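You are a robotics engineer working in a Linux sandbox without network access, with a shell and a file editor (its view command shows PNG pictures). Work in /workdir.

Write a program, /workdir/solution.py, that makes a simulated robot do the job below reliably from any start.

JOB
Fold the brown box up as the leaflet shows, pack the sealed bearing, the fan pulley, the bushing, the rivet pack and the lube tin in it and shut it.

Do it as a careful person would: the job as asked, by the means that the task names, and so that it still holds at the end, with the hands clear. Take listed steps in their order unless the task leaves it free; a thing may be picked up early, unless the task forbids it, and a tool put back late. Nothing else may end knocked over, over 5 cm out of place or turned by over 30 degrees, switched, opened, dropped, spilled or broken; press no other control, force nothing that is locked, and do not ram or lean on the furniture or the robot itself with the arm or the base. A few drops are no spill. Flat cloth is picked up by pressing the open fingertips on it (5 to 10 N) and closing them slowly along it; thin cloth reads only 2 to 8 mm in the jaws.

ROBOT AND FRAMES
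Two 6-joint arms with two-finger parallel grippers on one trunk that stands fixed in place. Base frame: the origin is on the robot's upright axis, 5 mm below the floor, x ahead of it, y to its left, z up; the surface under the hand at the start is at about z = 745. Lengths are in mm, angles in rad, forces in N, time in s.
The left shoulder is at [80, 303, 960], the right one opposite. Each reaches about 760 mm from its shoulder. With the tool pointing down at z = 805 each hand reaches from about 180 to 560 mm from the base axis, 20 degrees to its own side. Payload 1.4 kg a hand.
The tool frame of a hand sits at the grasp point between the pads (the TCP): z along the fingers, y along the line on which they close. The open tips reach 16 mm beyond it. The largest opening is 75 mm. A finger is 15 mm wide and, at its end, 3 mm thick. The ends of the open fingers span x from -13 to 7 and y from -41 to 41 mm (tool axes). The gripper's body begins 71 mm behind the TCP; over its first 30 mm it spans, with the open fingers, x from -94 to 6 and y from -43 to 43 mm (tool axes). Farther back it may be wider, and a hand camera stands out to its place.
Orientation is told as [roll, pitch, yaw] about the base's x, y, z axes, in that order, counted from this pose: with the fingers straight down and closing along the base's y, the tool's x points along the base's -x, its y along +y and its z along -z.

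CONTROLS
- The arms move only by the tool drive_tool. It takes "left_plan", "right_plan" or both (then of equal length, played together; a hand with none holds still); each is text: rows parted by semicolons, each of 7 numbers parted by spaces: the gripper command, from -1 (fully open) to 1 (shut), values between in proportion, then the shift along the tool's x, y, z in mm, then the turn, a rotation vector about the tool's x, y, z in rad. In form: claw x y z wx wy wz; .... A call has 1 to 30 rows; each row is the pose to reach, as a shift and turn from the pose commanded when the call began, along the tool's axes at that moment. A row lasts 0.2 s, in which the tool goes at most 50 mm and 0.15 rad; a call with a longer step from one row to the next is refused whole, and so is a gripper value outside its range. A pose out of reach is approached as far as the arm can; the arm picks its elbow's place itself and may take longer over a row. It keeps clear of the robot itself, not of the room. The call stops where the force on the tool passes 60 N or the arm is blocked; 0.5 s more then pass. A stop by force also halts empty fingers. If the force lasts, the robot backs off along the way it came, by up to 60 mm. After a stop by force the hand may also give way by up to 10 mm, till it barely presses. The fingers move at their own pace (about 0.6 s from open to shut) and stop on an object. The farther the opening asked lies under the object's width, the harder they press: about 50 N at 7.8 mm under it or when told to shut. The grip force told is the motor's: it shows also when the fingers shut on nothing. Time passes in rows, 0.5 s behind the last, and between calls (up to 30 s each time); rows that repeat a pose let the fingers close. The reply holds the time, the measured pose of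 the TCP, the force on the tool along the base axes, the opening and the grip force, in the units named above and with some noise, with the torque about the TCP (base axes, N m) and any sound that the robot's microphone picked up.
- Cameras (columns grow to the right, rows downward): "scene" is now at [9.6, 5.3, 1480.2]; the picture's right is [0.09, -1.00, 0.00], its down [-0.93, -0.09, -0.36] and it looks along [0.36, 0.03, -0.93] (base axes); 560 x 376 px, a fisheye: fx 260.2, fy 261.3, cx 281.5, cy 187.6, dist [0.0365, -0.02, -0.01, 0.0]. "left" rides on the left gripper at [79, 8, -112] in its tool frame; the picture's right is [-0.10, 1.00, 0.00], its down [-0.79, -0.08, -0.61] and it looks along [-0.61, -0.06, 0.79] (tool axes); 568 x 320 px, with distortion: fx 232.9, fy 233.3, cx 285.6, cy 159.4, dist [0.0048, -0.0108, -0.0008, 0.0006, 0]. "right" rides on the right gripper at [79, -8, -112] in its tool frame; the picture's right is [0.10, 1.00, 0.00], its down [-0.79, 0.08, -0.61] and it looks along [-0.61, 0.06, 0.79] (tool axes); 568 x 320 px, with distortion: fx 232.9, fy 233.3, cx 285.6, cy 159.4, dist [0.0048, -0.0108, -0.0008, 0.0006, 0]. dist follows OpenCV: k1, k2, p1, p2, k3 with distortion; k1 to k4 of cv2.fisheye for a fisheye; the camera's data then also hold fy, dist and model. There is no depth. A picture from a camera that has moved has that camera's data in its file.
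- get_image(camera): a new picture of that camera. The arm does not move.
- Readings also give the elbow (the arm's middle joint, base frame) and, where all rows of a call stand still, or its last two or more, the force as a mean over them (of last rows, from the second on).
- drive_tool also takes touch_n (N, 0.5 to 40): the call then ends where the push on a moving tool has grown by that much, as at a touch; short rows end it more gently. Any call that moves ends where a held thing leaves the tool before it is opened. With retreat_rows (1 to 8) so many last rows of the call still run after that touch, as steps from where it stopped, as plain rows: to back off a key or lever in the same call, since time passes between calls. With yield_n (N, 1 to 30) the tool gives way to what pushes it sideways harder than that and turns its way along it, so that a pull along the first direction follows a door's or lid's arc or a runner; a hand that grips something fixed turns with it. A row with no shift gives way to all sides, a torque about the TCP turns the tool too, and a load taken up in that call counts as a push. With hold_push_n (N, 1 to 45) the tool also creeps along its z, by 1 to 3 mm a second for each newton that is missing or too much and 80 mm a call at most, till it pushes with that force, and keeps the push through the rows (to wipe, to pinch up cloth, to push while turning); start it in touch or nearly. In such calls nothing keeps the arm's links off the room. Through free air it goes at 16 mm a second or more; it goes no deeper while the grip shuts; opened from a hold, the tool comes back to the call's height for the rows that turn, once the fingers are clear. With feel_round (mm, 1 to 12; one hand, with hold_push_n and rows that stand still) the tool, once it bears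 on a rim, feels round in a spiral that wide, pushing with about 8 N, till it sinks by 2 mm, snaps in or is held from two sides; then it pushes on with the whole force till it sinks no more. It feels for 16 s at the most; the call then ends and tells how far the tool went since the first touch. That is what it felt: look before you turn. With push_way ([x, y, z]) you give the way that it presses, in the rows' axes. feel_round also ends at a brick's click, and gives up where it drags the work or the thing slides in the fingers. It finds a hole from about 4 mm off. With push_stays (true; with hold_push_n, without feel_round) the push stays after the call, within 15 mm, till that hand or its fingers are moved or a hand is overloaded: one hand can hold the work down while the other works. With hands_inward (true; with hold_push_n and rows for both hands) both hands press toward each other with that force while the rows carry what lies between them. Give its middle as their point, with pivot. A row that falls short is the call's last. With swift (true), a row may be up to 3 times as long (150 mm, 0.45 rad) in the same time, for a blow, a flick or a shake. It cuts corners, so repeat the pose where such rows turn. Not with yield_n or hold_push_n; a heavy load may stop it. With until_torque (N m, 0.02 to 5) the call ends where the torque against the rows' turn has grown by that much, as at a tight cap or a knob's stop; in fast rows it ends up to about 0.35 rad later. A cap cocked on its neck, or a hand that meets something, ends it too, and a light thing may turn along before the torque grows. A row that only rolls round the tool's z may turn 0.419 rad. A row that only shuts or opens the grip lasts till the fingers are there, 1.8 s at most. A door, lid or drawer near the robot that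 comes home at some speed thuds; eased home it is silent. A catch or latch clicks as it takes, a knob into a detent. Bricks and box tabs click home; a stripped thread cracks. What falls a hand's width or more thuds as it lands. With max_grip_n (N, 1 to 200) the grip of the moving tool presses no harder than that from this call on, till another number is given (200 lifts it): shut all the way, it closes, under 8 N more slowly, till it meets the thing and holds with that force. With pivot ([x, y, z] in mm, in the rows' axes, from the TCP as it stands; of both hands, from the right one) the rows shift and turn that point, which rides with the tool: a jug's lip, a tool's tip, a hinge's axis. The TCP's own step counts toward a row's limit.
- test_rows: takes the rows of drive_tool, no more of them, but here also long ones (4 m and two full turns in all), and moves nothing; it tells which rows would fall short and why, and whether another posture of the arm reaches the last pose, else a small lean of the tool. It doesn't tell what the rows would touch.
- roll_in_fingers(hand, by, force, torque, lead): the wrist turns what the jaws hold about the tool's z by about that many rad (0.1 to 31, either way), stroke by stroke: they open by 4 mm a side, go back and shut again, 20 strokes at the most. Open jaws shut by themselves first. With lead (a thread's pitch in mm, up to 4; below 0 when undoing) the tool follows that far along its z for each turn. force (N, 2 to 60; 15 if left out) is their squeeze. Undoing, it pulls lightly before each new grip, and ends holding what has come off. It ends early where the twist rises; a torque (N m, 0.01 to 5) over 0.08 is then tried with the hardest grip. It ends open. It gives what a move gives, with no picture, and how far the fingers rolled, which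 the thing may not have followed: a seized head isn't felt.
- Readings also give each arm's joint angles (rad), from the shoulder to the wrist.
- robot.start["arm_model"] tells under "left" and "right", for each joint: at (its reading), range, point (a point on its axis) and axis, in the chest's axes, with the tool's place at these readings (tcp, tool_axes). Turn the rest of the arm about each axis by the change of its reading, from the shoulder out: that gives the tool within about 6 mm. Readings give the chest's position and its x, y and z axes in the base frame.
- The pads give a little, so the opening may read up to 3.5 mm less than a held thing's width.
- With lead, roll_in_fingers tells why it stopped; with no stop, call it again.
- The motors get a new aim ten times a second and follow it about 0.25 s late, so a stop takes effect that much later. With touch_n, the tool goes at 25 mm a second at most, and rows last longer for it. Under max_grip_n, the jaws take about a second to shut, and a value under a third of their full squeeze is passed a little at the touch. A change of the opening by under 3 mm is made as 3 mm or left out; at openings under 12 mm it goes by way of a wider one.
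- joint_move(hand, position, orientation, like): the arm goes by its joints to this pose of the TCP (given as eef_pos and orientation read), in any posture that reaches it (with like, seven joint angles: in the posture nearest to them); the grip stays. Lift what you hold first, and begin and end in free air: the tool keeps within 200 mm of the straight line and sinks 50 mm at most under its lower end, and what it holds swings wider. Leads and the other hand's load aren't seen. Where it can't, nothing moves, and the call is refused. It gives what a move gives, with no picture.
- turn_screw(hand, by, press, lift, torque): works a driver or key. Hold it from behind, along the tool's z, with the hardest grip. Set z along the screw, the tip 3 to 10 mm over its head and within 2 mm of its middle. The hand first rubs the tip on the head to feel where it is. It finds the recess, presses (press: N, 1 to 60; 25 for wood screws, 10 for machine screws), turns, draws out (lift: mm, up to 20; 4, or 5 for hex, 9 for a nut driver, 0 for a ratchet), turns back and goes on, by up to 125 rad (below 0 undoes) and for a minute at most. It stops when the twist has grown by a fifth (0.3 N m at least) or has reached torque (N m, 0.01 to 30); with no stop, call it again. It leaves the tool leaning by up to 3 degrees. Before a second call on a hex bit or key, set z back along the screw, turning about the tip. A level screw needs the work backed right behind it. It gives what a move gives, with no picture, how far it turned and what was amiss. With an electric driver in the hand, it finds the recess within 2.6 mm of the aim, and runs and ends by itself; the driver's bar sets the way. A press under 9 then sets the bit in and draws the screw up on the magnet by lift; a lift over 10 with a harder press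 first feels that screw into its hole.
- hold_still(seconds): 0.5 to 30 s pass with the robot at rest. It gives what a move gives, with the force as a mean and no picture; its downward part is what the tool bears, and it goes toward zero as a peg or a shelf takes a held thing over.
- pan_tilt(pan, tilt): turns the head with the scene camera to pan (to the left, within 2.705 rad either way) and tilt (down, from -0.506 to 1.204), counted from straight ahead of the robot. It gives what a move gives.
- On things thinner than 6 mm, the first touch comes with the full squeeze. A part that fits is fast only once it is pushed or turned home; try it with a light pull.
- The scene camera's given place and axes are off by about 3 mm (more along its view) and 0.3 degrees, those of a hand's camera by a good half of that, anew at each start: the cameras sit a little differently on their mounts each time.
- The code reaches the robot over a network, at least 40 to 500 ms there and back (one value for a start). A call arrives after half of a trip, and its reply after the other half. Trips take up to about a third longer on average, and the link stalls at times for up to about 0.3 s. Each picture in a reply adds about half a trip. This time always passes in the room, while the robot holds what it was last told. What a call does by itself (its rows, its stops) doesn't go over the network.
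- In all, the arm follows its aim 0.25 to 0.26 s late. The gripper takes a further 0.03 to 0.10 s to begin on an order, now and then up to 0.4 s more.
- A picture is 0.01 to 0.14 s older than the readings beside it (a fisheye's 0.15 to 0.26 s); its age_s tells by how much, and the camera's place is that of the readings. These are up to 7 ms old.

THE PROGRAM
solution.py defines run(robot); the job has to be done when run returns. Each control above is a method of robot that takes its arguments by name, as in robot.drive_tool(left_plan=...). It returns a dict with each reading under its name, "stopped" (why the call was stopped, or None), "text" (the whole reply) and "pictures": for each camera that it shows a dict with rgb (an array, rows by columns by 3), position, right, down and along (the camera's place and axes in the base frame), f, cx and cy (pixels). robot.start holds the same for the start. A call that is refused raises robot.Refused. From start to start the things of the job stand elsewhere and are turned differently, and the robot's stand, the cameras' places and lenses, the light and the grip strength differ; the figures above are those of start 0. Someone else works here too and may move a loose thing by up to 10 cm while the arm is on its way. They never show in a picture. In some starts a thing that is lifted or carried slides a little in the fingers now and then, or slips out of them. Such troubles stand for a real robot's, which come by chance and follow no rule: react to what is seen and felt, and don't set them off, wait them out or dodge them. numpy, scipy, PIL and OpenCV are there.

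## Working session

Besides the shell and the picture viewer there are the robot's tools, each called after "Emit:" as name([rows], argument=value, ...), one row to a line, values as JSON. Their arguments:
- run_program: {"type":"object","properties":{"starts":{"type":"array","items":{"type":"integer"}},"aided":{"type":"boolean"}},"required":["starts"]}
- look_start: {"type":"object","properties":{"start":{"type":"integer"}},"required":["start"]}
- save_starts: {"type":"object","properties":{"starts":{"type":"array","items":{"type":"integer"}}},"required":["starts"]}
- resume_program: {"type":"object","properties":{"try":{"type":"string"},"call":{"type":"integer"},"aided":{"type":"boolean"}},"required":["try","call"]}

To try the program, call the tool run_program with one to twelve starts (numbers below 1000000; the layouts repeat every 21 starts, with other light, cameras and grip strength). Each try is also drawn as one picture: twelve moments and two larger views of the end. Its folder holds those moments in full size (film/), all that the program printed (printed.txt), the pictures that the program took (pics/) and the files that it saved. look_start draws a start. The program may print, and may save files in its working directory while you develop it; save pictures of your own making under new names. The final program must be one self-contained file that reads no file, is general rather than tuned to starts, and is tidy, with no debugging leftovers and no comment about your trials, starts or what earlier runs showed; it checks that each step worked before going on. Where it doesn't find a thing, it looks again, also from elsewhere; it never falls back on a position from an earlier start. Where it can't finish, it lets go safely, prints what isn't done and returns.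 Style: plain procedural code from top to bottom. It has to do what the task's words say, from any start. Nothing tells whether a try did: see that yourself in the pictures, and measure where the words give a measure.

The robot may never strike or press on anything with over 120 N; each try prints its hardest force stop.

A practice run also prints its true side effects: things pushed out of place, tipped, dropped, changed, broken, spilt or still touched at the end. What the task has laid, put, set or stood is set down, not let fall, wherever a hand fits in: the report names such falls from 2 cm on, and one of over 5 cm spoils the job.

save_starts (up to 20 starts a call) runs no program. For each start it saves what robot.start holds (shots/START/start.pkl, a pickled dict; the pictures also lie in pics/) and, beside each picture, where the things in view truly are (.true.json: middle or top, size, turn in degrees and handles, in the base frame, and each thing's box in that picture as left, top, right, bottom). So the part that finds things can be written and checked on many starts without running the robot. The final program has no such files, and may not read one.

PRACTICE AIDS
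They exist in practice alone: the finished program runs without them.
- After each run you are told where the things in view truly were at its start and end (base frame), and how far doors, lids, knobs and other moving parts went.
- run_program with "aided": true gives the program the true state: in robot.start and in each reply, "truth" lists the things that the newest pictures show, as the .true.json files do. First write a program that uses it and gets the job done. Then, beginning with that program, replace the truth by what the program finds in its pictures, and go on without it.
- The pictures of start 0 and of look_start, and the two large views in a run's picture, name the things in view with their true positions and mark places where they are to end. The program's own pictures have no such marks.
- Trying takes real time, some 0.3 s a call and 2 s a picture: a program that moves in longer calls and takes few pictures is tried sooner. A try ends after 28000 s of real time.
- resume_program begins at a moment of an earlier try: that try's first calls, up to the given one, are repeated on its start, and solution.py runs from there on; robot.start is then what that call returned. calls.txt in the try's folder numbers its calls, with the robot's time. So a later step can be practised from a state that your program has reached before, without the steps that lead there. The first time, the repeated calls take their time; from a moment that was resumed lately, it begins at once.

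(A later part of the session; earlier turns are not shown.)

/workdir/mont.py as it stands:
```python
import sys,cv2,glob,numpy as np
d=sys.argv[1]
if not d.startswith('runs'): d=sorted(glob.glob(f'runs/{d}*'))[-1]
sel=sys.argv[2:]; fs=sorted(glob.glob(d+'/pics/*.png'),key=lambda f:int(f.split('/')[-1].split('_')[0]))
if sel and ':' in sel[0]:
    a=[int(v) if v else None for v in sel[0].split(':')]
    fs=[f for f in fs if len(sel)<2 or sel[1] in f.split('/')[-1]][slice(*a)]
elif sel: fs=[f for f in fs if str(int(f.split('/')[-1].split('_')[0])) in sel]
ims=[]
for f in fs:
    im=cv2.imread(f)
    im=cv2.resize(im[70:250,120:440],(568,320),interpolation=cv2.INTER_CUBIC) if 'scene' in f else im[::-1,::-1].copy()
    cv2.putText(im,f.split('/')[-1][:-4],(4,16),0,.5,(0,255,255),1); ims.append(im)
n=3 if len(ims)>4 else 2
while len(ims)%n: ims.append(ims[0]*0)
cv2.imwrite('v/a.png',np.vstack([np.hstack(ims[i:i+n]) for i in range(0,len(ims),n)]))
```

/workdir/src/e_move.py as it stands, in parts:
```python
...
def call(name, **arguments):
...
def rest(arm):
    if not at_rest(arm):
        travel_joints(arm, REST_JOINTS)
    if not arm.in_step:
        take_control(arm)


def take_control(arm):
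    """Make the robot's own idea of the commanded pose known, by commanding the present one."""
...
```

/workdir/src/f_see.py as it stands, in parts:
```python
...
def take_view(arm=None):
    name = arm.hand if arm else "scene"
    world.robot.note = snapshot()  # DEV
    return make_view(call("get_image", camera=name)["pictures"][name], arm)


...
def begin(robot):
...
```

Emit:
resume_program(try="038_start18", call=542, aided=true)

```text
start 18: the program ran to its end; ended at 1122 s after 39 calls; force stops 0; side effects: none; picture: runs/045_start18/film.png
truly, at the start (base frame, mm): brown box middle [380.0, -100.0, 742.0], turned 5.0 degrees; sealed bearing middle [631.0, -260.0, 748.0], turned 115.0 degrees; brown box inside top [380.0, -98.0, 743.0], turned 5.0 degrees; fan pulley middle [410.0, -363.0, 751.0], turned 34.0 degrees; bushing middle [295.0, -346.0, 749.0], turned -121.0 degrees; rivet pack middle [462.0, 314.0, 750.0], turned -128.0 degrees; lube tin middle [443.0, 445.0, 750.0], turned -180.0 degrees; brown box wall top middle [393.0, -243.0, 742.0], turned to -0.0 degrees (shut 90.0, open 0.0); brown box inner wall middle [395.0, -270.0, 742.0], turned to 0.0 degrees (shut 90.0, open 0.0); brown box lid middle [361.0, 125.0, 742.0], turned to 0.0 degrees (shut 90.0, open 0.0); brown box front wall middle [390.0, -216.0, 742.0], turned to -0.0 degrees (shut 90.0, open 0.0); brown box back wall middle [371.0, 15.0, 742.0], turned to -0.0 degrees (shut 90.0, open 0.0); brown box left lid wing middle [246.0, 119.0, 742.0], turned to 0.0 degrees (shut 90.0, open 0.0); brown box left front ear middle [265.0, -228.0, 742.0], turned to -0.0 degrees (shut 90.0, open 0.0); brown box left back ear middle [246.0, 4.0, 742.0],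 turned to 0.0 degrees (shut 90.0, open 0.0); brown box lid flap middle [352.0, 231.0, 742.0], turned to 0.0 degrees (shut 90.0, open 0.0)
truly, at the end (base frame, mm): brown box middle [461.0, -162.0, 742.0], turned 6.0 degrees; sealed bearing middle [631.0, -260.0, 748.0], turned 115.0 degrees; fan pulley middle [410.0, -363.0, 751.0], turned 34.0 degrees; bushing middle [295.0, -346.0, 749.0], turned -121.0 degrees; rivet pack middle [462.0, 314.0, 750.0], turned -128.0 degrees; lube tin middle [443.0, 445.0, 750.0], turned -180.0 degrees; brown box left side middle [360.0, -174.0, 766.0], turned to 89.6 degrees (shut 90.0, open 0.0); brown box left lid wing middle [365.0, -169.0, 768.0], turned to 92.1 degrees (shut 90.0, open 0.0); brown box wall top middle [471.0, -250.0, 791.0], turned to 78.1 degrees (shut 90.0, open 0.0); brown box inner wall middle [471.0, -247.0, 768.0], turned to 100.8 degrees (shut 90.0, open 0.0); brown box front wall middle [472.0, -254.0, 766.0], turned to 89.5 degrees (shut 90.0, open 0.0); brown box lid flap middle [470.0, -242.0, 764.0], turned to 85.1 degrees (shut 90.0, open 0.0); brown box left back ear middle [377.0, -83.0, 766.0], turned to 89.6 degrees (shut 90.0, open 0.0); brown box lid middle [461.0, -155.0, 786.0], turned to 94.6 degrees (shut 90.0, open 0.0); brown box back wall middle [451.0, -70.0, 766.0], turned to 87.5 degrees (shut 90.0, open 0.0); brown box right side middle [562.0, -151.0, 766.0], turned to 89.6 degrees (shut 90.0, open 0.0)
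truly, parts that move: brown box wall top turns from 90 (shut) to 0 (open) degrees: -0 at the start, -0 to 78.1 on the way, 78.1 at the end; brown box inner wall turns from 90 (shut) to 0 (open) degrees: 0 at the start, 0 to 100.9 on the way, 100.8 at the end; brown box lid turns from 90 (shut) to 0 (open) degrees: 0 at the start, 0 to 94.6 on the way, 94.6 at the end; brown box front wall turns from 90 (shut) to 0 (open) degrees: -0 at the start, -0 to 89.5 on the way, 89.5 at the end; brown box back wall turns from 90 (shut) to 0 (open) degrees: -0 at the start, -0 to 90.5 on the way, 87.5 at the end; brown box left lid wing turns from 90 (shut) to 0 (open) degrees: 0 at the start, 0 to 92.3 on the way, 92.1 at the end; brown box left front ear turns from 90 (shut) to 0 (open) degrees: -0 at the start, -0 to -0 on the way, -0 at the end; brown box left back ear turns from 90 (shut) to 0 (open) degrees: 0 at the start, 0 to 92 on the way, 89.6 at the end
choose swing the lid left [0.0, -1.05, -0.21] 0.9
choose tuck the flap right [0.0, -1.0, 0.17] 0.99
L548
L553 B=90 Lid=62
on tip -4,-108,101 F 0,0,2 B=90 F=90 Fl=57 I=101 Lbe=92 Lid=68 Ls=89 Lw=92 Rs=89 Rw=93 T=78 box=(457,-140,742,4,0)
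L559 Rbe=90 Lid=68
f tip -4,-105,101 F -5,0,1 
 b tip -1,92,48 F -3,5,1 
f tip -2,-82,78 F 0,-8,4 Fl=120 Lid=70
 b tip -4,83,46 F -4,12,5 
f tip -2,-87,48 F -1,-8,2 Lid=81 box=(462,-157,742,6,0)
 b tip -3,81,46 F -3,13,3 
f tip -3,-98,51 F -3,1,11 B=88 Fl=85 Lid=95
 b tip -4,85,46 F 2,-2,1 
f tip 3,-106,109 F 0,0,-2 
 b tip -7,87,34 F -3,3,0 
off tip -11,139,76 F 0,-1,-3 
L577 Lbe=90 B=88 Lid=95 Fl=85
L581
B=88 F=90 Fl=85 I=101 Lbe=90 Lid=95 Ls=90 Lw=92 Rs=90 T=78 box=(461,-162,742,6,0)
```

```bash
cd /workdir
cp src/h_fold.py old/h_fold_045.py; python mont.py 045 6:15
```

```text
(no output)
```

View /workdir/v/a.png

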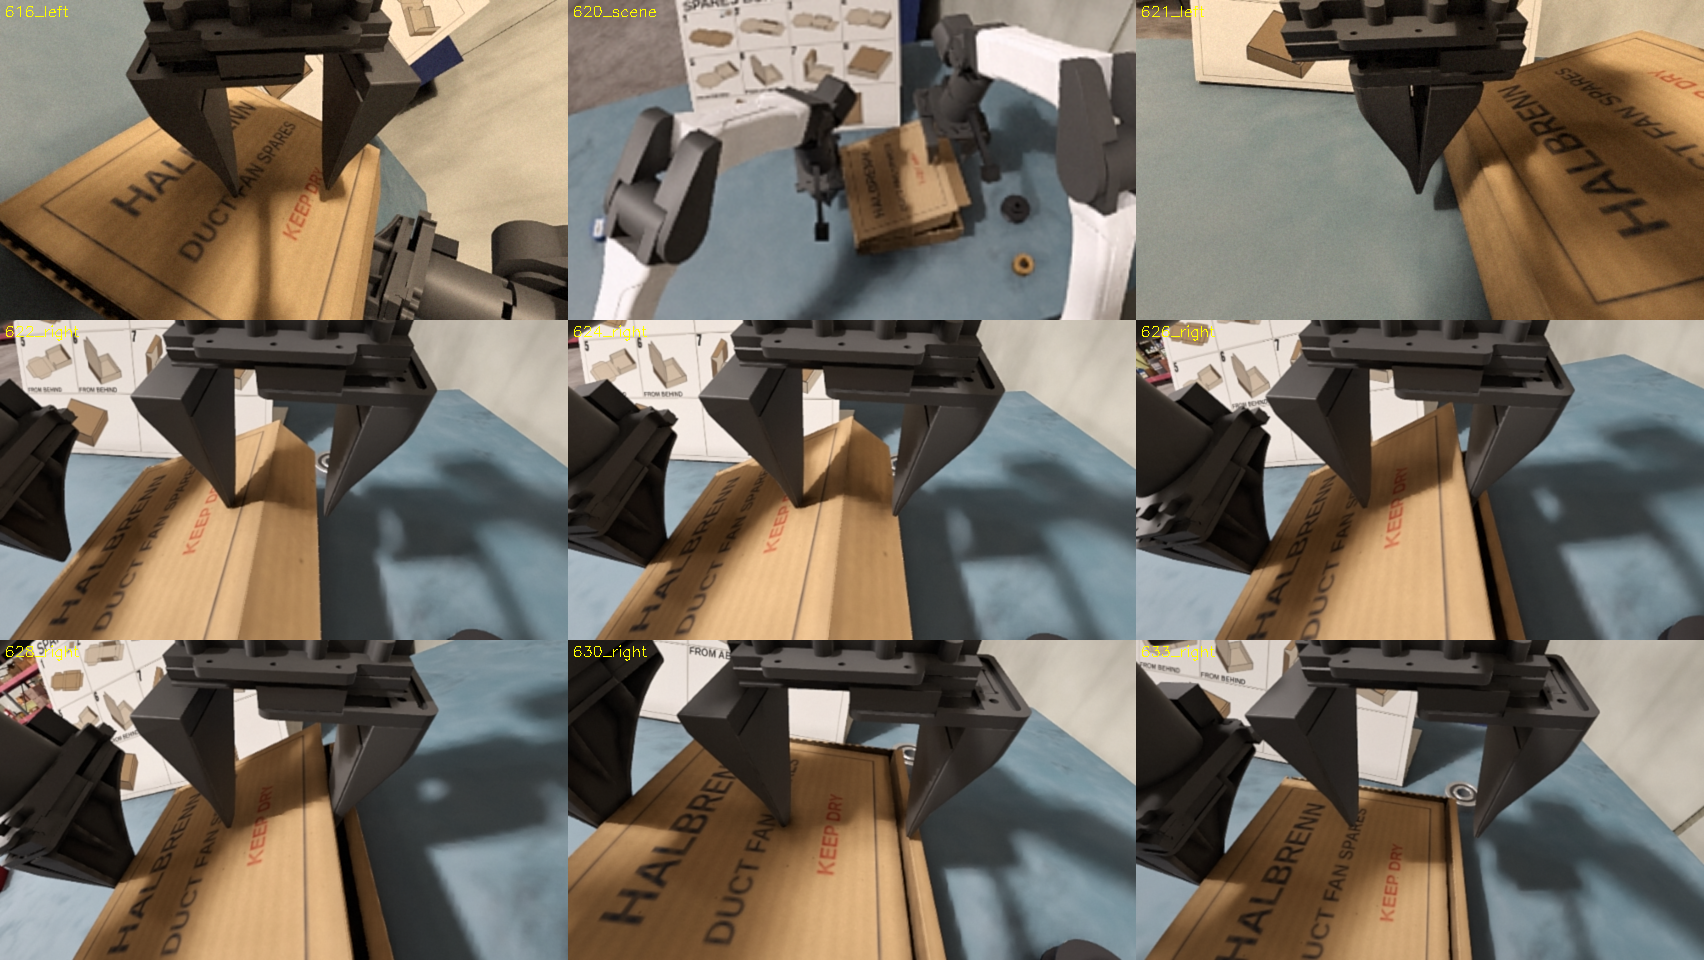

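```bash
cd /workdir && cat src/f_see.py src/g_look.py
```

```text
# ---------------------------------------------------------------- cameras

# Corners of a finger (y counted from its pad) and of the gripper's body, in the tool frame.
FINGER_CORNERS = vec((7, 0, 16), (7, 3.5, 16), (-7, 0, 16), (-7, 3.5, 16), (-57, 0, -32), (-57, 19, -32),
                     (7, 13, -15), (7, 0, -60), (7, 29, -60), (-90, 0, -62), (-90, 30, -62))
TIP_CORNERS = vec((5.4, 0.6, 16), (5.4, 3, 16), (-5, 0.6, 16), (6.5, 0.6, -4), (6.5, 8, -4), (-25, 0.6, -4))
BODY_CORNERS = vec(*product((6, -94), (-44, 44), (-69, -100)))
VIEW_SPREAD = vec(0.4, 0.4, 0.4, 1e-3, 1e-3, 1e-3)      # what the model misses of a single view


def camera_axes(picture):
    return Rotation.from_matrix(np.array([picture[k] for k in ("right", "down", "along")]).T).as_matrix()


def make_view(picture, arm=None):
    colour = cv2.GaussianBlur(picture["rgb"].astype(np.float32), (0, 0), 0.6) + 4
    view = SimpleNamespace(
        picture=picture, arm=arm, colour=colour, position=np.array(picture["position"]),
        axes=camera_axes(picture), hidden=np.zeros(colour.shape[:2], np.float32),
        warmth=(colour[..., 0] - colour[..., 2]) / (colour[..., 0] + colour[..., 2]))
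    view.balls = np.vstack([np.c_[arm_balls(item, true_joints(item), item.read_gap), BALL_RADII + 8]
                            for item in world.arms if item is not arm])
    if arm:
        R = view.axes @ arm.camera[1].T
        view.q = solve_joints(arm, view.position - R @ arm.camera[0], R)
        view.torque = joint_loads(arm, view.q)[0] + STIFFNESS * (arm.command - view.q)
        view.gap = arm.read_gap
        finger = FINGER_CORNERS + EY * view.gap / 2
        for corners in (finger, finger * [1, -1, 1], BODY_CORNERS):
            pixels = lens(picture, (corners - arm.camera[0]) @ arm.camera[1])
            cv2.fillConvexPoly(view.hidden, cv2.convexHull(np.int32(pixels)), 1)
        view.hidden = cv2.dilate(view.hidden, np.ones((11, 11)))
    return view


def take_view(arm=None):
    name = arm.hand if arm else "scene"
    world.robot.note = snapshot()  # DEV
    return make_view(call("get_image", camera=name)["pictures"][name], arm)


def lens(picture, local):
    """Pixels of points given in a camera's axes."""
    k = picture["dist"]
    if picture["model"] == "fisheye":
        radius = np.maximum(norm(local[..., :2]), 1e-9)
        angle = np.arctan2(radius, local[..., 2])
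        flat = local[..., :2] * (angle * np.polyval([*k[::-1], 1], angle ** 2) / radius)[..., None]
    else:
        flat = local[..., :2] / np.maximum(local[..., 2], 0.4 * norm(local))[..., None]
        square, skew = dot(flat, flat)[..., None], vec(k[3], k[2])
        flat = flat * (np.polyval([k[4], k[1], k[0], 1], square) + 2 * dot(flat, skew)[..., None]) \
            + square * skew
    return flat * [picture["f"], picture["fy"]] + [picture["cx"], picture["cy"]]


def camera_pose(view, x, error=np.zeros(6)):
    """A camera's true place and axes."""
    if view.arm:
        cal = x[..., view.arm.cal]
        p, R, _ = true_chain(view.arm, view.q + joint_error(cal, view.torque), cal)
        p, R, error = p + R @ view.arm.camera[0], R @ view.arm.camera[1], error + cal[..., MOUNT]
    else:
        p, R, error = view.position, view.axes, error + x[..., HEAD]
    return p + apply(R, error[..., :3]), R @ rot(error[..., 3:])


def project(view, points, pose=None):
    p, R = pose or camera_pose(view, world.x)
    return lens(view.picture, (points - p[..., None, :]) @ R)


def sample(image, pixels, outside=0.0):
    """Image values at pixel places of any shape."""
    flat = np.float32(pixels).reshape(-1, 2)
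    rows = np.resize(flat, (len(flat) // 4096 + 1, 4096, 2))
    values = cv2.remap(image, rows, None, cv2.INTER_LINEAR, borderValue=[outside] * 3)
    return values.reshape(-1, *image.shape[2:])[:len(flat)].reshape(pixels.shape[:-1] + image.shape[2:])


def behind_balls(origin, points, balls):
    rays, offsets = unit(points - origin), balls[:, :3] - origin
    along = rays @ offsets.T
    return ((dot(offsets, offsets) - along ** 2 < balls[:, 3] ** 2) & (along > 0)
            & (along < norm(points - origin)[..., None] + balls[:, 3])).any(-1)


# ---------------------------------------------------------------- following the card

def edge_points():
    """Points along the outlines of all panels: place, outward direction and panel number."""
    found = []
    for item in PANELS.values():
        for a, b in zip(item.outline, np.roll(item.outline, -1, 0)):
            count = int((norm(b - a) - 3) / 5)
            for t in (np.arange(count) - (count - 1) / 2) * 5:
                point = (a + b) / 2 + t * unit(b - a)
                on_tab = point[1] < -192 and 36 < abs(point[0]) < 77
                if not on_tab:
                    found.append(np.r_[point, cross(unit(b - a), EZ), item.index])
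    found = np.array(found)
    return found[:, :3], found[:, 3:6], found[:, 6].astype(int)


EDGE_POINTS, EDGE_OUTWARD, EDGE_PANEL = edge_points()


def card_points(x, points, panels):
    frames = list(panel_frames(x).values())
    shift, R = np.stack([f[0] for f in frames], -2), np.stack([f[1] for f in frames], -3)
    return shift[..., panels, :] + x[..., SIZE, None, None] * apply(R[..., panels, :, :], points)


def first_panel(origin, points, x):
    """The number of the panel that the ray through each point meets first, or -1."""
    nearest, number = np.full(len(points), np.inf), np.full(len(points), -1)
    for name, (shift, R) in panel_frames(x).items():
        outline = x[SIZE] * PANELS[name].outline
        start, rays = (origin - shift) @ R, (points - origin) @ R
        depth = -start[2] / (rays[:, 2] + 1e-9)
        outward = cross(np.roll(outline, -1, 0) - outline, EZ)
        met = ((start + depth[:, None] * rays) @ outward.T <= dot(outline, outward)).all(1) \
            & (depth > 0) & (depth < nearest)
        nearest[met], number[met] = depth[met], PANELS[name].index
    return number


def visible_edges(view, x, pose):
    """The edge points that a view shows, with their pixels, normals and what lies beyond them."""
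    origin = pose[0]
    middle, outward, normal = card_points(x, EDGE_POINTS + np.array([0 * EDGE_OUTWARD, EDGE_OUTWARD,
                                                                     0 * EDGE_OUTWARD + EZ]), EDGE_PANEL)
    outward, normal, ray = outward - middle, normal - middle, unit(middle - origin)
    away = unit(cross(ray, cross(outward, normal))) * np.sign(dot(ray, normal))[:, None]
    face = CARD / 2 * np.sign(dot(away, normal))[:, None]
    points = middle + face * normal
    pixels = project(view, points, pose)
    tangent = project(view, points + cross(outward, normal), pose) - pixels
    across = unit(tangent[:, ::-1] * [1, -1])
    across *= np.sign(dot(across, project(view, points + away, pose) - pixels))[:, None]
    margin = (1.5 + 2.5 * norm(middle - origin) / view.picture["f"])[:, None] * away
    inner, outer, farther = (first_panel(origin, middle + k * margin, x) for k in (-0.7, 0.7, 1.6))
    balls = np.vstack([view.balls] + [np.r_[part.centre, norm(part.size) / 2] for part in world.parts.values()])
    seen = (inner == EDGE_PANEL) & (outer == farther) & (sample(view.hidden, pixels, 1) == 0) \
        & ~behind_balls(origin, points, balls)
    return SimpleNamespace(points=(EDGE_POINTS + face * EZ)[seen], panel=EDGE_PANEL[seen],
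                           pixels=pixels[seen], across=across[seen], beyond=outer[seen])


def find_edges(view, edges, reach):
    """How many pixels outside each expected edge the picture shows one; NaN where it shows none."""
    steps = np.arange(-reach.max() - 3, reach.max() + 3.01, 0.5)
    spots = edges.pixels[:, None] + steps[:, None] * edges.across[:, None]
    warmth, red, hidden = sample(view.warmth, spots), sample(view.colour[..., 0], spots), \
        sample(view.hidden, spots, 1) > 0
    usable = ~hidden[:, :-8] & ~hidden[:, 8:] & (np.abs(steps[4:-4]) <= reach[:, None] + 1)
    drop = warmth[:, :-8] - warmth[:, 8:]
    rim = usable & (drop > 0.15) & (warmth[:, :-8] > 0.08) & (edges.beyond < 0)[:, None]
    score = np.maximum(red[:, 2:-6] - red[:, 6:-2], 0) * rim
    best = np.clip(score.argmax(1), 1, score.shape[1] - 2)
    before, peak, after = (score[np.arange(len(best)), best + k] for k in (-1, 0, 1))
    offset = steps[best + 4] + 0.25 * (before - after) / np.minimum(before - 2 * peak + after, -1e-6)
    return np.where((peak > 4) & (peak >= np.maximum(before, after)) & (before * after > 0), offset, np.nan)


def fit_view(view):
    """Correct the state by the card edges in a view; returns the share of them that fit."""
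    size = len(world.x)
    prior = np.diag(np.r_[np.zeros(size), VIEW_SPREAD ** 2])
    prior[:size, :size] = world.spread
    nudge = np.diag(0.01 * np.sqrt(prior.diagonal()) + 1e-7)
    start, change = np.r_[world.x, np.zeros(6)], np.zeros(size + 6)
    for limit in (32, 32, 20, 14, 8, 5, 3, 3):
        x = start + change
        edges = visible_edges(view, x[:size], camera_pose(view, x[:size], x[size:]))
        if len(edges.panel) < 15:
            return 0.0
        moved = project(view, card_points(x + nudge, edges.points, edges.panel),
                        camera_pose(view, x + nudge, (x + nudge)[:, size:]))
        slope = dot(moved - edges.pixels, edges.across).T / nudge.diagonal()
        reach = np.clip(3 * np.sqrt(dot(slope @ prior, slope)), 3, limit)
        offset = find_edges(view, edges, reach)
        found = np.isfinite(offset)
        slope, scale = slope[found], reach[found] / 5
        wanted = offset[found] + slope @ change
        for _ in range(5):
            weight = 1 / (scale ** 2 + (wanted - slope @ change) ** 2) / 8
            gain = np.linalg.solve(np.eye(size + 6) + prior @ (slope.T * weight) @ slope, prior)
            change = gain @ (slope.T * weight) @ wanted
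    fitting = np.abs(wanted - slope @ change) < 1.2
    share = fitting.sum() / max((edges.beyond < 0).sum(), 30)
    view.edges, view.offset = edges, offset  # DEV
    if share > 0.35 and fitting.mean() > 0.7:
        world.x, world.spread = (start + change)[:size], (gain + gain.T)[:size, :size] / 2
        return share
    return 0.0


def find_fingertips(views):
    """How many pixels off their expected places the fingertips are in these views, and how surely."""
    view, arm = views[0], views[0].arm
    image = np.mean([np.log(item.colour.sum(-1)) for item in views], 0)
    found = []
    for side in (1, -1):
        corners = (TIP_CORNERS + EY * view.gap / 2) * [1, side, 1]
        pixels = lens(view.picture, (corners - arm.camera[0]) @ arm.camera[1])
        shape = np.ones((96, 96), np.float32)
        cv2.fillConvexPoly(shape, cv2.convexHull(np.int32(64 * (pixels - pixels[0]) + 760)), 0, shift=4)
        grid = np.stack(np.meshgrid(*[(np.arange(176) - 87.5) / 4] * 2), -1)
        match = cv2.matchTemplate(sample(image, pixels[0] + grid),
                                  cv2.GaussianBlur(shape, (0, 0), 4)[12:-12, 12:-12], cv2.TM_CCOEFF_NORMED)
        _, quality, _, best = cv2.minMaxLoc(match)
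        found.append((corners[0], pixels[0] + (np.array(best) - 52) / 4, quality))
    return found


def fit_fingertips(views):
    """Correct a hand camera's mount by where it sees its own fingertips."""
    arm, picture = views[0].arm, views[0].picture
    for corner, pixel, quality in find_fingertips(views):
        if quality > 0.8:
            error = (world.x + np.vstack([0 * world.x, 1e-5 * np.eye(len(world.x))]))[:, arm.cal][:, MOUNT]
            local = apply(rot(-error[:, 3:]), (corner - arm.camera[0]) @ arm.camera[1] - error[:, :3])
            expected = lens(picture, local)
            correct((expected[1:] - expected[0]).T / 1e-5, pixel - expected[0], 0.5)


def correct(slope, surprise, noise):
    """One Kalman step."""
    gain = world.spread @ slope.T @ np.linalg.inv(slope @ world.spread @ slope.T + noise ** 2 * np.eye(len(slope)))
    world.x = world.x + gain @ surprise
    world.spread = world.spread - gain @ slope @ world.spread


def loosen(where, spread):
    """Allow for a change in a part of the state."""
    index = np.arange(len(world.x))[where]
    world.spread[index, index] += np.square(spread)


def begin(robot):
    world.robot, world.parts, world.furniture, world.clicks = robot, {}, [], 0
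    world.arms = [make_arm(robot.start, "left", 0), make_arm(robot.start, "right", len(CAL_MEAN))]
    world.x = np.r_[CAL_MEAN, CAL_MEAN, np.zeros(6), 430, 0, 744, 0, 1, np.zeros(len(PANELS))]
    world.spread = np.diag(np.r_[CAL_SPREAD, CAL_SPREAD, 3, 3, 4, np.full(3, 0.005), 8, 8, 8, 0.04, 0.015,
                                 np.full(len(PANELS), 1e-3)] ** 2)
    for arm in world.arms:
        picture = robot.start["pictures"][arm.hand]
        arm.camera = (picture["position"] - arm.read_p) @ arm.read_R, arm.read_R.T @ camera_axes(picture)
    world.open_view = {arm.hand: make_view(robot.start["pictures"][arm.hand], arm) for arm in world.arms}


# ---------------------------------------------------------------- looking

def hand_axes(closing, pitch=0.0, down=-EZ):
    """Tool axes with the jaws along a direction and the body leaning toward the camera's side."""
    z = blend(down, -cross(closing, down), pitch)
    return np.stack([cross(closing, z), closing + 0 * z, z], -1)


def everything_but(arm):
    return fixed_blocks() + card_blocks() + part_blocks(arm.load) + [table_block()] + arm_blocks(other(arm))


def viewpoints(arm, targets, low, high, room):
    """Postures in free air near some points, with the share of these that the hand camera sees."""
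    random = np.random.default_rng(1)
    count = 1500
    p = random.choice(targets, count) + random.uniform([-90, -90, low], [90, 90, high], (count, 3))
    R = rot(random.uniform(-0.6, 0.6, (count, 3)) * [1, 1, 0]) \
        @ hand_axes(blend(EY, -EX, random.uniform(-2.2, 2.2, count)), np.full(count, 0.25))
    q = true_joints_for(arm, p, R)
    good = np.nonzero(joint_margin(arm, q) > 0.15)[0]
    good = good[clearance(arm, q[good], 75.0, everything_but(arm)) > room]
    local = ((targets - p[good, None]) @ R[good] - arm.camera[0]) @ arm.camera[1]
    blank = world.open_view[arm.hand]
    seen = (sample(blank.hidden, lens(blank.picture, local), 1) == 0) & (local[..., 2] > 0.5 * norm(local))
    return q[good], seen.mean(1)


def calibrate(arm, count=8):
    """Find an arm's errors from views of the flat blank in postures as unlike as can be."""
    rim = (np.abs(EDGE_POINTS[:, 0]) > 130) | (np.abs(EDGE_POINTS[:, 1] - 80) > 270)
    targets = card_points(world.x, EDGE_POINTS[rim][::4], EDGE_PANEL[rim][::4])
    views, visited = [], []
    while len(views) < count:
        if len(visited) > 2 * count:
            raise Failed("the %s camera does not show the blank" % arm.hand)
        q, seen = viewpoints(arm, targets, 50, 170, 35 if len(views) > 1 else 75)
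        if not len(q):
            break
        novelty = np.min([norm((q - before) * [2, 2, 1.5, 1, 1, 0.6]) for before in visited] or [1], 0)
        visited.append(q[np.argmax(novelty * np.minimum(seen, 0.4 if len(views) > 1 else 1))])
        travel_joints(arm, visited[-1], 75.0)
        view = take_view(arm)
        if fit_view(view):
            views.append(view)
    rest(arm)
    return views


def calibrate_arms():
    before = world.spread.copy()
    scene = take_view()
    fit_view(scene)
    taken = [calibrate(arm) for arm in world.arms]
    world.spread = before
    fit_view(scene)
    for views in filter(None, taken):
        fit_fingertips(views)
        log("cal", [round(fit_view(view), 2) for view in views])  # DEV


def box_may_have_moved(distance=6.0):
    loosen(BOX, vec(distance, distance, 0, distance / 150))


def glance(arm=None):
    view = take_view(arm)
    share = fit_view(view)
    compare(arm, share)  # DEV
    return share
```

```bash
cd /workdir && cat flat0.py top.py tab.py parts.py geo.py; ls shots
```

```text
from kin import *
import rec,pickle
from scipy.ndimage import map_coordinates
np.set_printoptions(suppress=True,precision=1,linewidth=200)
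half=[(39,-192.7),(39.1,-195.4),(74,-195.4),(74.1,-192.7),(98,-192.7),(99.5,-146.4),(105.5,-146),(139,-146),(148.7,-127),(148.7,-88.3),(149.6,-88.2),(149.6,88.2),(147.3,88.3),(147.3,125),(138,144),(104.5,144),(96.5,145),(108,151),(121,163),(135,190),(135,292),(96.5,307),(96.5,312.6),(90.5,312.6),(79,352.5)]
OUT=np.array(half+[(-x,y) for x,y in half[::-1]],float)
def samples(poly,step=5):
    P=[];N=[]
    for a,b in zip(poly,np.roll(poly,-1,0)):
        l=np.linalg.norm(b-a)
        if l<12: continue
        t=(b-a)/l
        for s in np.arange(4,l-3.9,step): P.append(a+t*s); N.append([t[1],-t[0]])
    return np.c_[P,np.zeros(len(P))],np.c_[N,np.zeros(len(P))]
def warm(rgb):
    f=cv2.GaussianBlur(rgb.astype(np.float32),(0,0),0.7)+4
    return (f[...,0]-f[...,2])/(f[...,0]+f[...,2])
def moved(cam,d):
    R=rot(d[3:]); c=dict(cam); c['position']=cam['position']+d[:3]
    for k in('right','down','along'): c[k]=R@cam[k]
    return c
def fit(cam,c,Rb,mask,OUT=OUT):
    P0,N=samples(OUT); N=N@Rb.T; W=warm(cam['rgb']); V=cv2.GaussianBlur(cam['rgb'][...,0].astype(np.float32),(0,0),0.5)
    for rng in (30,30,20,20,12,8,5,4,3,3,3):
        P=P0@Rb.T+c
        P[:,2]+=np.where(((cam['position']-P)*N).sum(1)>0,-1.5,1.5)
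        uv=project(cam,P); T=np.cross([0,0,1],N); t=project(cam,P+T)-uv; n=np.c_[t[:,1],-t[:,0]]; n/=np.linalg.norm(n,axis=1)[:,None]
        n*=np.sign(((project(cam,P+N)-uv)*n).sum(1))[:,None]
        dd=P-cam['position']; front=dd@cam['along']>0.55*np.linalg.norm(dd,axis=1)
        s=np.arange(-rng-3,rng+3.01,0.5); S=uv[:,None]+s[None,:,None]*n[:,None]
        g=lambda I,cv=0:map_coordinates(I,[S[...,1],S[...,0]],order=1,cval=cv)
        w=g(W); m=g(mask.astype(np.float32),1)>0; v=g(V)
        sc=w[:,:-8]-w[:,8:]; bad=m[:,:-8]|m[:,8:]|(w[:,:-8]<0.12)|(v[:,:-8]<v[:,8:])
        sc[bad]=0
        ok=sc.max(1)>0.15
        if rng<=4: sc=(v[:,2:-6]-v[:,6:-2])*(sc>0.1)
        i=sc.argmax(1); ok&=front&(i>0)&(i<sc.shape[1]-1)
        i=np.clip(i,1,sc.shape[1]-2); r=np.arange(len(i)); a,b,cc=sc[r,i-1],sc[r,i],sc[r,i+1]
        e=s[i+4]+0.25*(a-cc)/np.minimum(a-2*b+cc,-1e-6)
        Jm=np.stack([((project(moved(cam,d),P)-uv)*n).sum(1) for d in np.diag([1,1,1,.002,.002,.002])],1)[ok]; e=e[ok]
        d=np.zeros(6)
        for _ in range(5):
            res=e-Jm@d; wt=1/(1+(res/(rng/6))**2)
            H=(Jm.T*wt)@Jm+np.diag([1,1,1,0.01,.01,.01])*(rng**2/20 if rng>4 else 0.01)
            d=np.linalg.solve(H,(Jm.T*wt)@e)
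        cam=moved(cam,d*[1,1,1,.002,.002,.002])
    cam['obs']=(P[ok],uv[ok]+n[ok]*e[:,None],n[ok],np.nonzero(ok)[0]); return cam,ok.sum(),np.median(np.abs(res)) if ok.sum() else 9,H
if __name__=='__main__':
    L=rec.load('runs/006_start18'); c=np.array([380,-100,742.]); Rb=rot([0,0,np.radians(5)])
    out=[];acc=0;cnt=0
    X,Y=np.meshgrid(np.arange(-165,165,1/3),np.arange(-210,370,1/3),indexing='ij'); G=np.stack([X,Y,0*X+1.5],-1)@Rb.T+c
    for h in('left','right'):
        V=[(i,r) for i,(n,k,r,_) in enumerate(L) if n=='get_image' and k['camera']==h]
        st=np.array([r['pictures'][h]['rgb'] for i,r in V]); mask=np.percentile(st.max(-1),70,axis=0)<95
        mask=cv2.dilate(mask.astype(np.uint8),np.ones((7,7),np.uint8)); cv2.imwrite(f'v/mask_{h}.png',mask*255)
        for i,r in V:
            cam0=r['pictures'][h]; cam,n,e,H=fit(cam0,c,Rb,mask)
            A0=np.array([cam0[k] for k in('right','down','along')]).T; A=np.array([cam[k] for k in('right','down','along')]).T
            D=A@np.linalg.inv(A0); r=L[i-1][2]; p=np.array(r[h+'_eef_pos']); pt=cam['position']+D@(p-cam0['position'])
            print(h,i,n,round(e,2),'tcp err',pt-p,'rot',np.degrees(rotvec(D)),'sd',np.sqrt(np.diag(np.linalg.inv(H)))[:3])
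            out.append((h,i,n,e,pt,D@rmat(r[h+'_orientation']),H,cam['obs'],{k:v for k,v in cam0.items() if k!='rgb'},{k:v for k,v in r.items() if k!='pictures'},L[i-2][3]))
            if n>80 and e<0.5:
                uv=project(cam,G).astype(np.float32); d=G-cam['position']; dist=np.linalg.norm(d,axis=-1)
                w=(cv2.remap(mask,uv[...,0],uv[...,1],0,borderValue=1)==0)*(d@cam['along']>0.55*dist)*(200/dist)**6
                acc=acc+cv2.remap(cam['rgb'],uv[...,0],uv[...,1],cv2.INTER_CUBIC,borderMode=cv2.BORDER_REPLICATE)*w[...,None]; cnt=cnt+w
    cv2.imwrite('v/a.png',(acc/(cnt[...,None]+1e-9))[...,::-1]); pickle.dump(out,open('v/fit006.pkl','wb'))
import pickle,json,sys
from geo import *
ims=[]
for i in map(int,sys.argv[1:]):
    s=pickle.load(open(f'shots/{i}/start.pkl','rb')); cam=s['pictures']['scene']
    T={t['name']:t for t in json.load(open(f'shots/{i}/pics/000_scene.true.json'))['things']}
    z=T['brown box']['centre'][2]; k=4.
    X,Y=np.meshgrid(np.arange(950,50,-k),np.arange(700,-850,-k),indexing='ij')
    uv=project(cam,np.stack([X,Y,X*0+z],-1)).astype(np.float32)
    im=cv2.remap(cam['rgb'],uv[...,0],uv[...,1],cv2.INTER_CUBIC)[...,::-1].copy()
    px=lambda x,y:(int((700-y)/k),int((950-x)/k))
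    for sy in(300,-300): cv2.circle(im,px(60,sy),int(480/k),(0,255,0),1)
    cv2.drawMarker(im,px(440,0),(0,0,255),0,8); cv2.putText(im,str(i),(4,16),0,.6,(0,255,255),2); ims.append(im)
while len(ims)%4: ims.append(ims[0]*0)
cv2.imwrite('v/a.png',np.vstack([np.hstack(ims[i:i+4]) for i in range(0,len(ims),4)]))
import json,glob,numpy as np
for i in range(21):
    T={}
    for c in ('scene','left','right'):
        for t in json.load(open(f'shots/{i}/pics/000_{c}.true.json'))['things']:
            T.setdefault(t['name'],t)
    b=T.get('brown box')
    print(i,'box',b and (b['centre'],b['size'],b['yaw']), 'inside',T.get('brown box inside',{}).get('size'))
    print('    ',[(n,T[n]['centre'],T[n]['size'],T[n]['yaw'],T[n]['tilt']) for n in T if not n.startswith('brown')])
import json,numpy as np,collections
D=collections.defaultdict(list)
for i in range(21):
    T={}
    for c in ('scene','left','right'):
        for t in json.load(open(f'/workdir/shots/{i}/pics/000_{c}.true.json'))['things']:
            T.setdefault(t['name'],t)
    b=T['brown box']; a=np.radians(b['yaw']); Rb=np.array([[np.cos(a),-np.sin(a),0],[np.sin(a),np.cos(a),0],[0,0,1]])
    f=lambda p:(np.array(p)-b['centre'])@Rb
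    for n,t in T.items():
        if 'pivot' in t:
            D[n].append(np.r_[f(t['centre']),f(t['pivot']),f(t['handles'][0]) if 'handles' in t else np.zeros(3),np.array(t['axis'])@Rb])
    D['inside'].append(f(T['brown box inside']['top']))
np.set_printoptions(suppress=True,linewidth=200)
for n in sorted(D): print(f'{n:28}',len(D[n]),np.round(np.mean(D[n],0),1))
import numpy as np, cv2
from scipy.spatial.transform import Rotation as Rot
R0=np.diag([-1.,1.,-1.])
def rmat(o): return Rot.from_euler('xyz',o).as_matrix()@R0
def rpy(R): return Rot.from_matrix(R@R0).as_euler('xyz')
def project(cam,P):
    P=np.asarray(P,float); d=P-np.asarray(cam['position'])
    x=d@np.asarray(cam['right']); y=d@np.asarray(cam['down']); z=d@np.asarray(cam['along'])
    k=cam['dist']
    if cam['model']=='fisheye':
        r=np.hypot(x,y); t=np.arctan2(r,z); t2=t*t
        s=t*(1+k[0]*t2+k[1]*t2**2+k[2]*t2**3+k[3]*t2**4)/np.maximum(r,1e-9)
        u,v=x*s,y*s
    else:
        a,b=x/z,y/z; r2=a*a+b*b; s=1+k[0]*r2+k[1]*r2**2+k[4]*r2**3
        u=a*s+2*k[2]*a*b+k[3]*(r2+2*a*a); v=b*s+k[2]*(r2+2*b*b)+2*k[3]*a*b
    return np.stack([cam['cx']+cam['f']*u,cam['cy']+cam['fy']*v],-1)
def ray(cam,uv):
    uv=np.asarray(uv,float); K=np.array([[cam['f'],0,cam['cx']],[0,cam['fy'],cam['cy']],[0,0,1]])
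    p=uv.reshape(-1,1,2)
    if cam['model']=='fisheye': n=cv2.fisheye.undistortPoints(p,K,np.asarray(cam['dist'],float))
    else: n=cv2.undistortPoints(p,K,np.asarray(cam['dist'],float))
    n=n.reshape(-1,2)
    d=n[:,:1]*np.asarray(cam['right'])+n[:,1:]*np.asarray(cam['down'])+np.asarray(cam['along'])
    return (d/np.linalg.norm(d,axis=1,keepdims=True)).reshape(uv.shape[:-1]+(3,))
def onplane(cam,uv,z):
    d=ray(cam,uv); p=np.asarray(cam['position'])
    return p+d*((z-p[2])/d[...,2])[...,None]
0
1
10
100
101
102
103
104
105
106
107
11
12
13
14
15
16
17
18
19
2
20
3
4
5
5008
6
7
77009
8
9
```

```bash
cd /workdir && python top.py $(seq 0 20)
```

```text
(no output)
```

View /workdir/v/a.png

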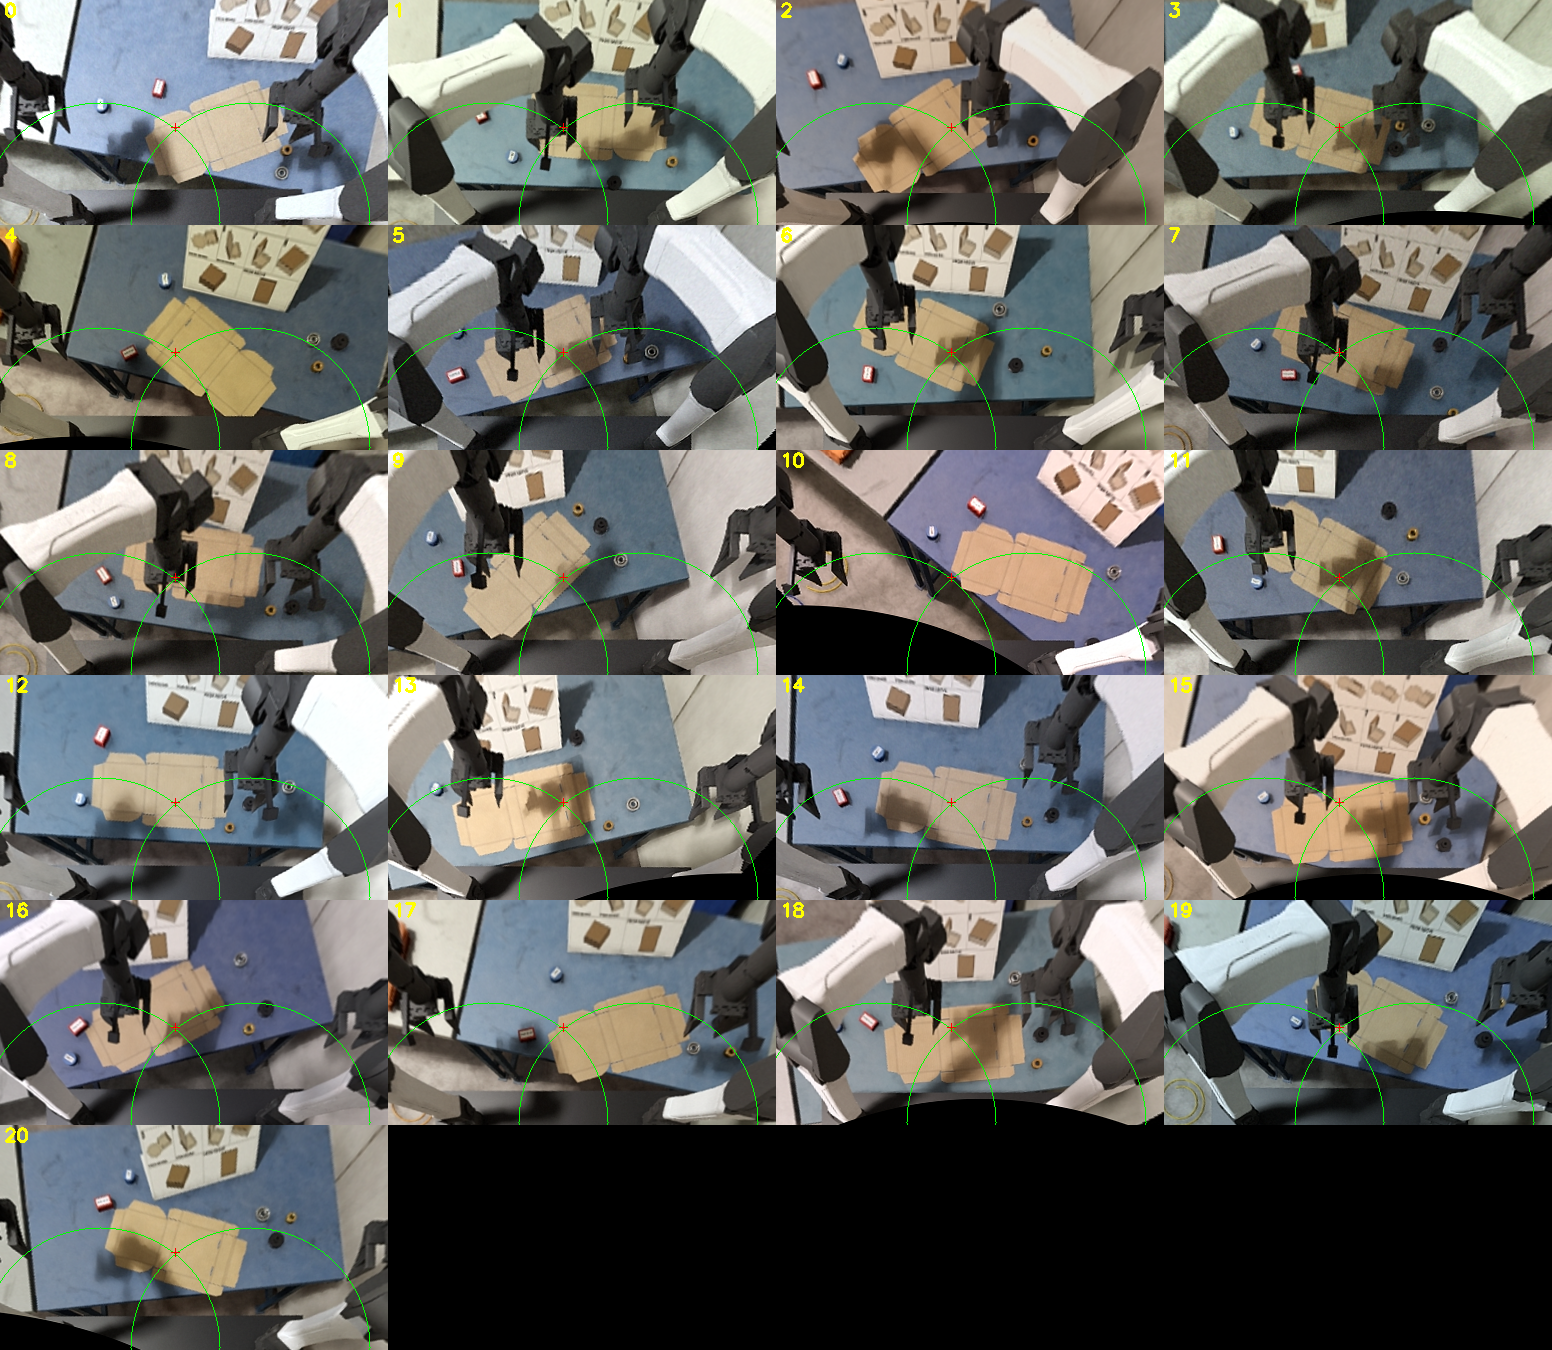

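```bash
cd /workdir && cp exp.py exp_shut.py && cat > exp.py <<'E'
from dev import *
def run(rb):
    begin(rb)
    for a in world.arms: take_control(a)
    for a in world.arms: rest(a)
    for pan in (.35,-.45):
        call('pan_tilt',pan=pan,tilt=1.05); take_view()
    for a in world.arms: take_view(a)
E
```

```text
(no output)
```

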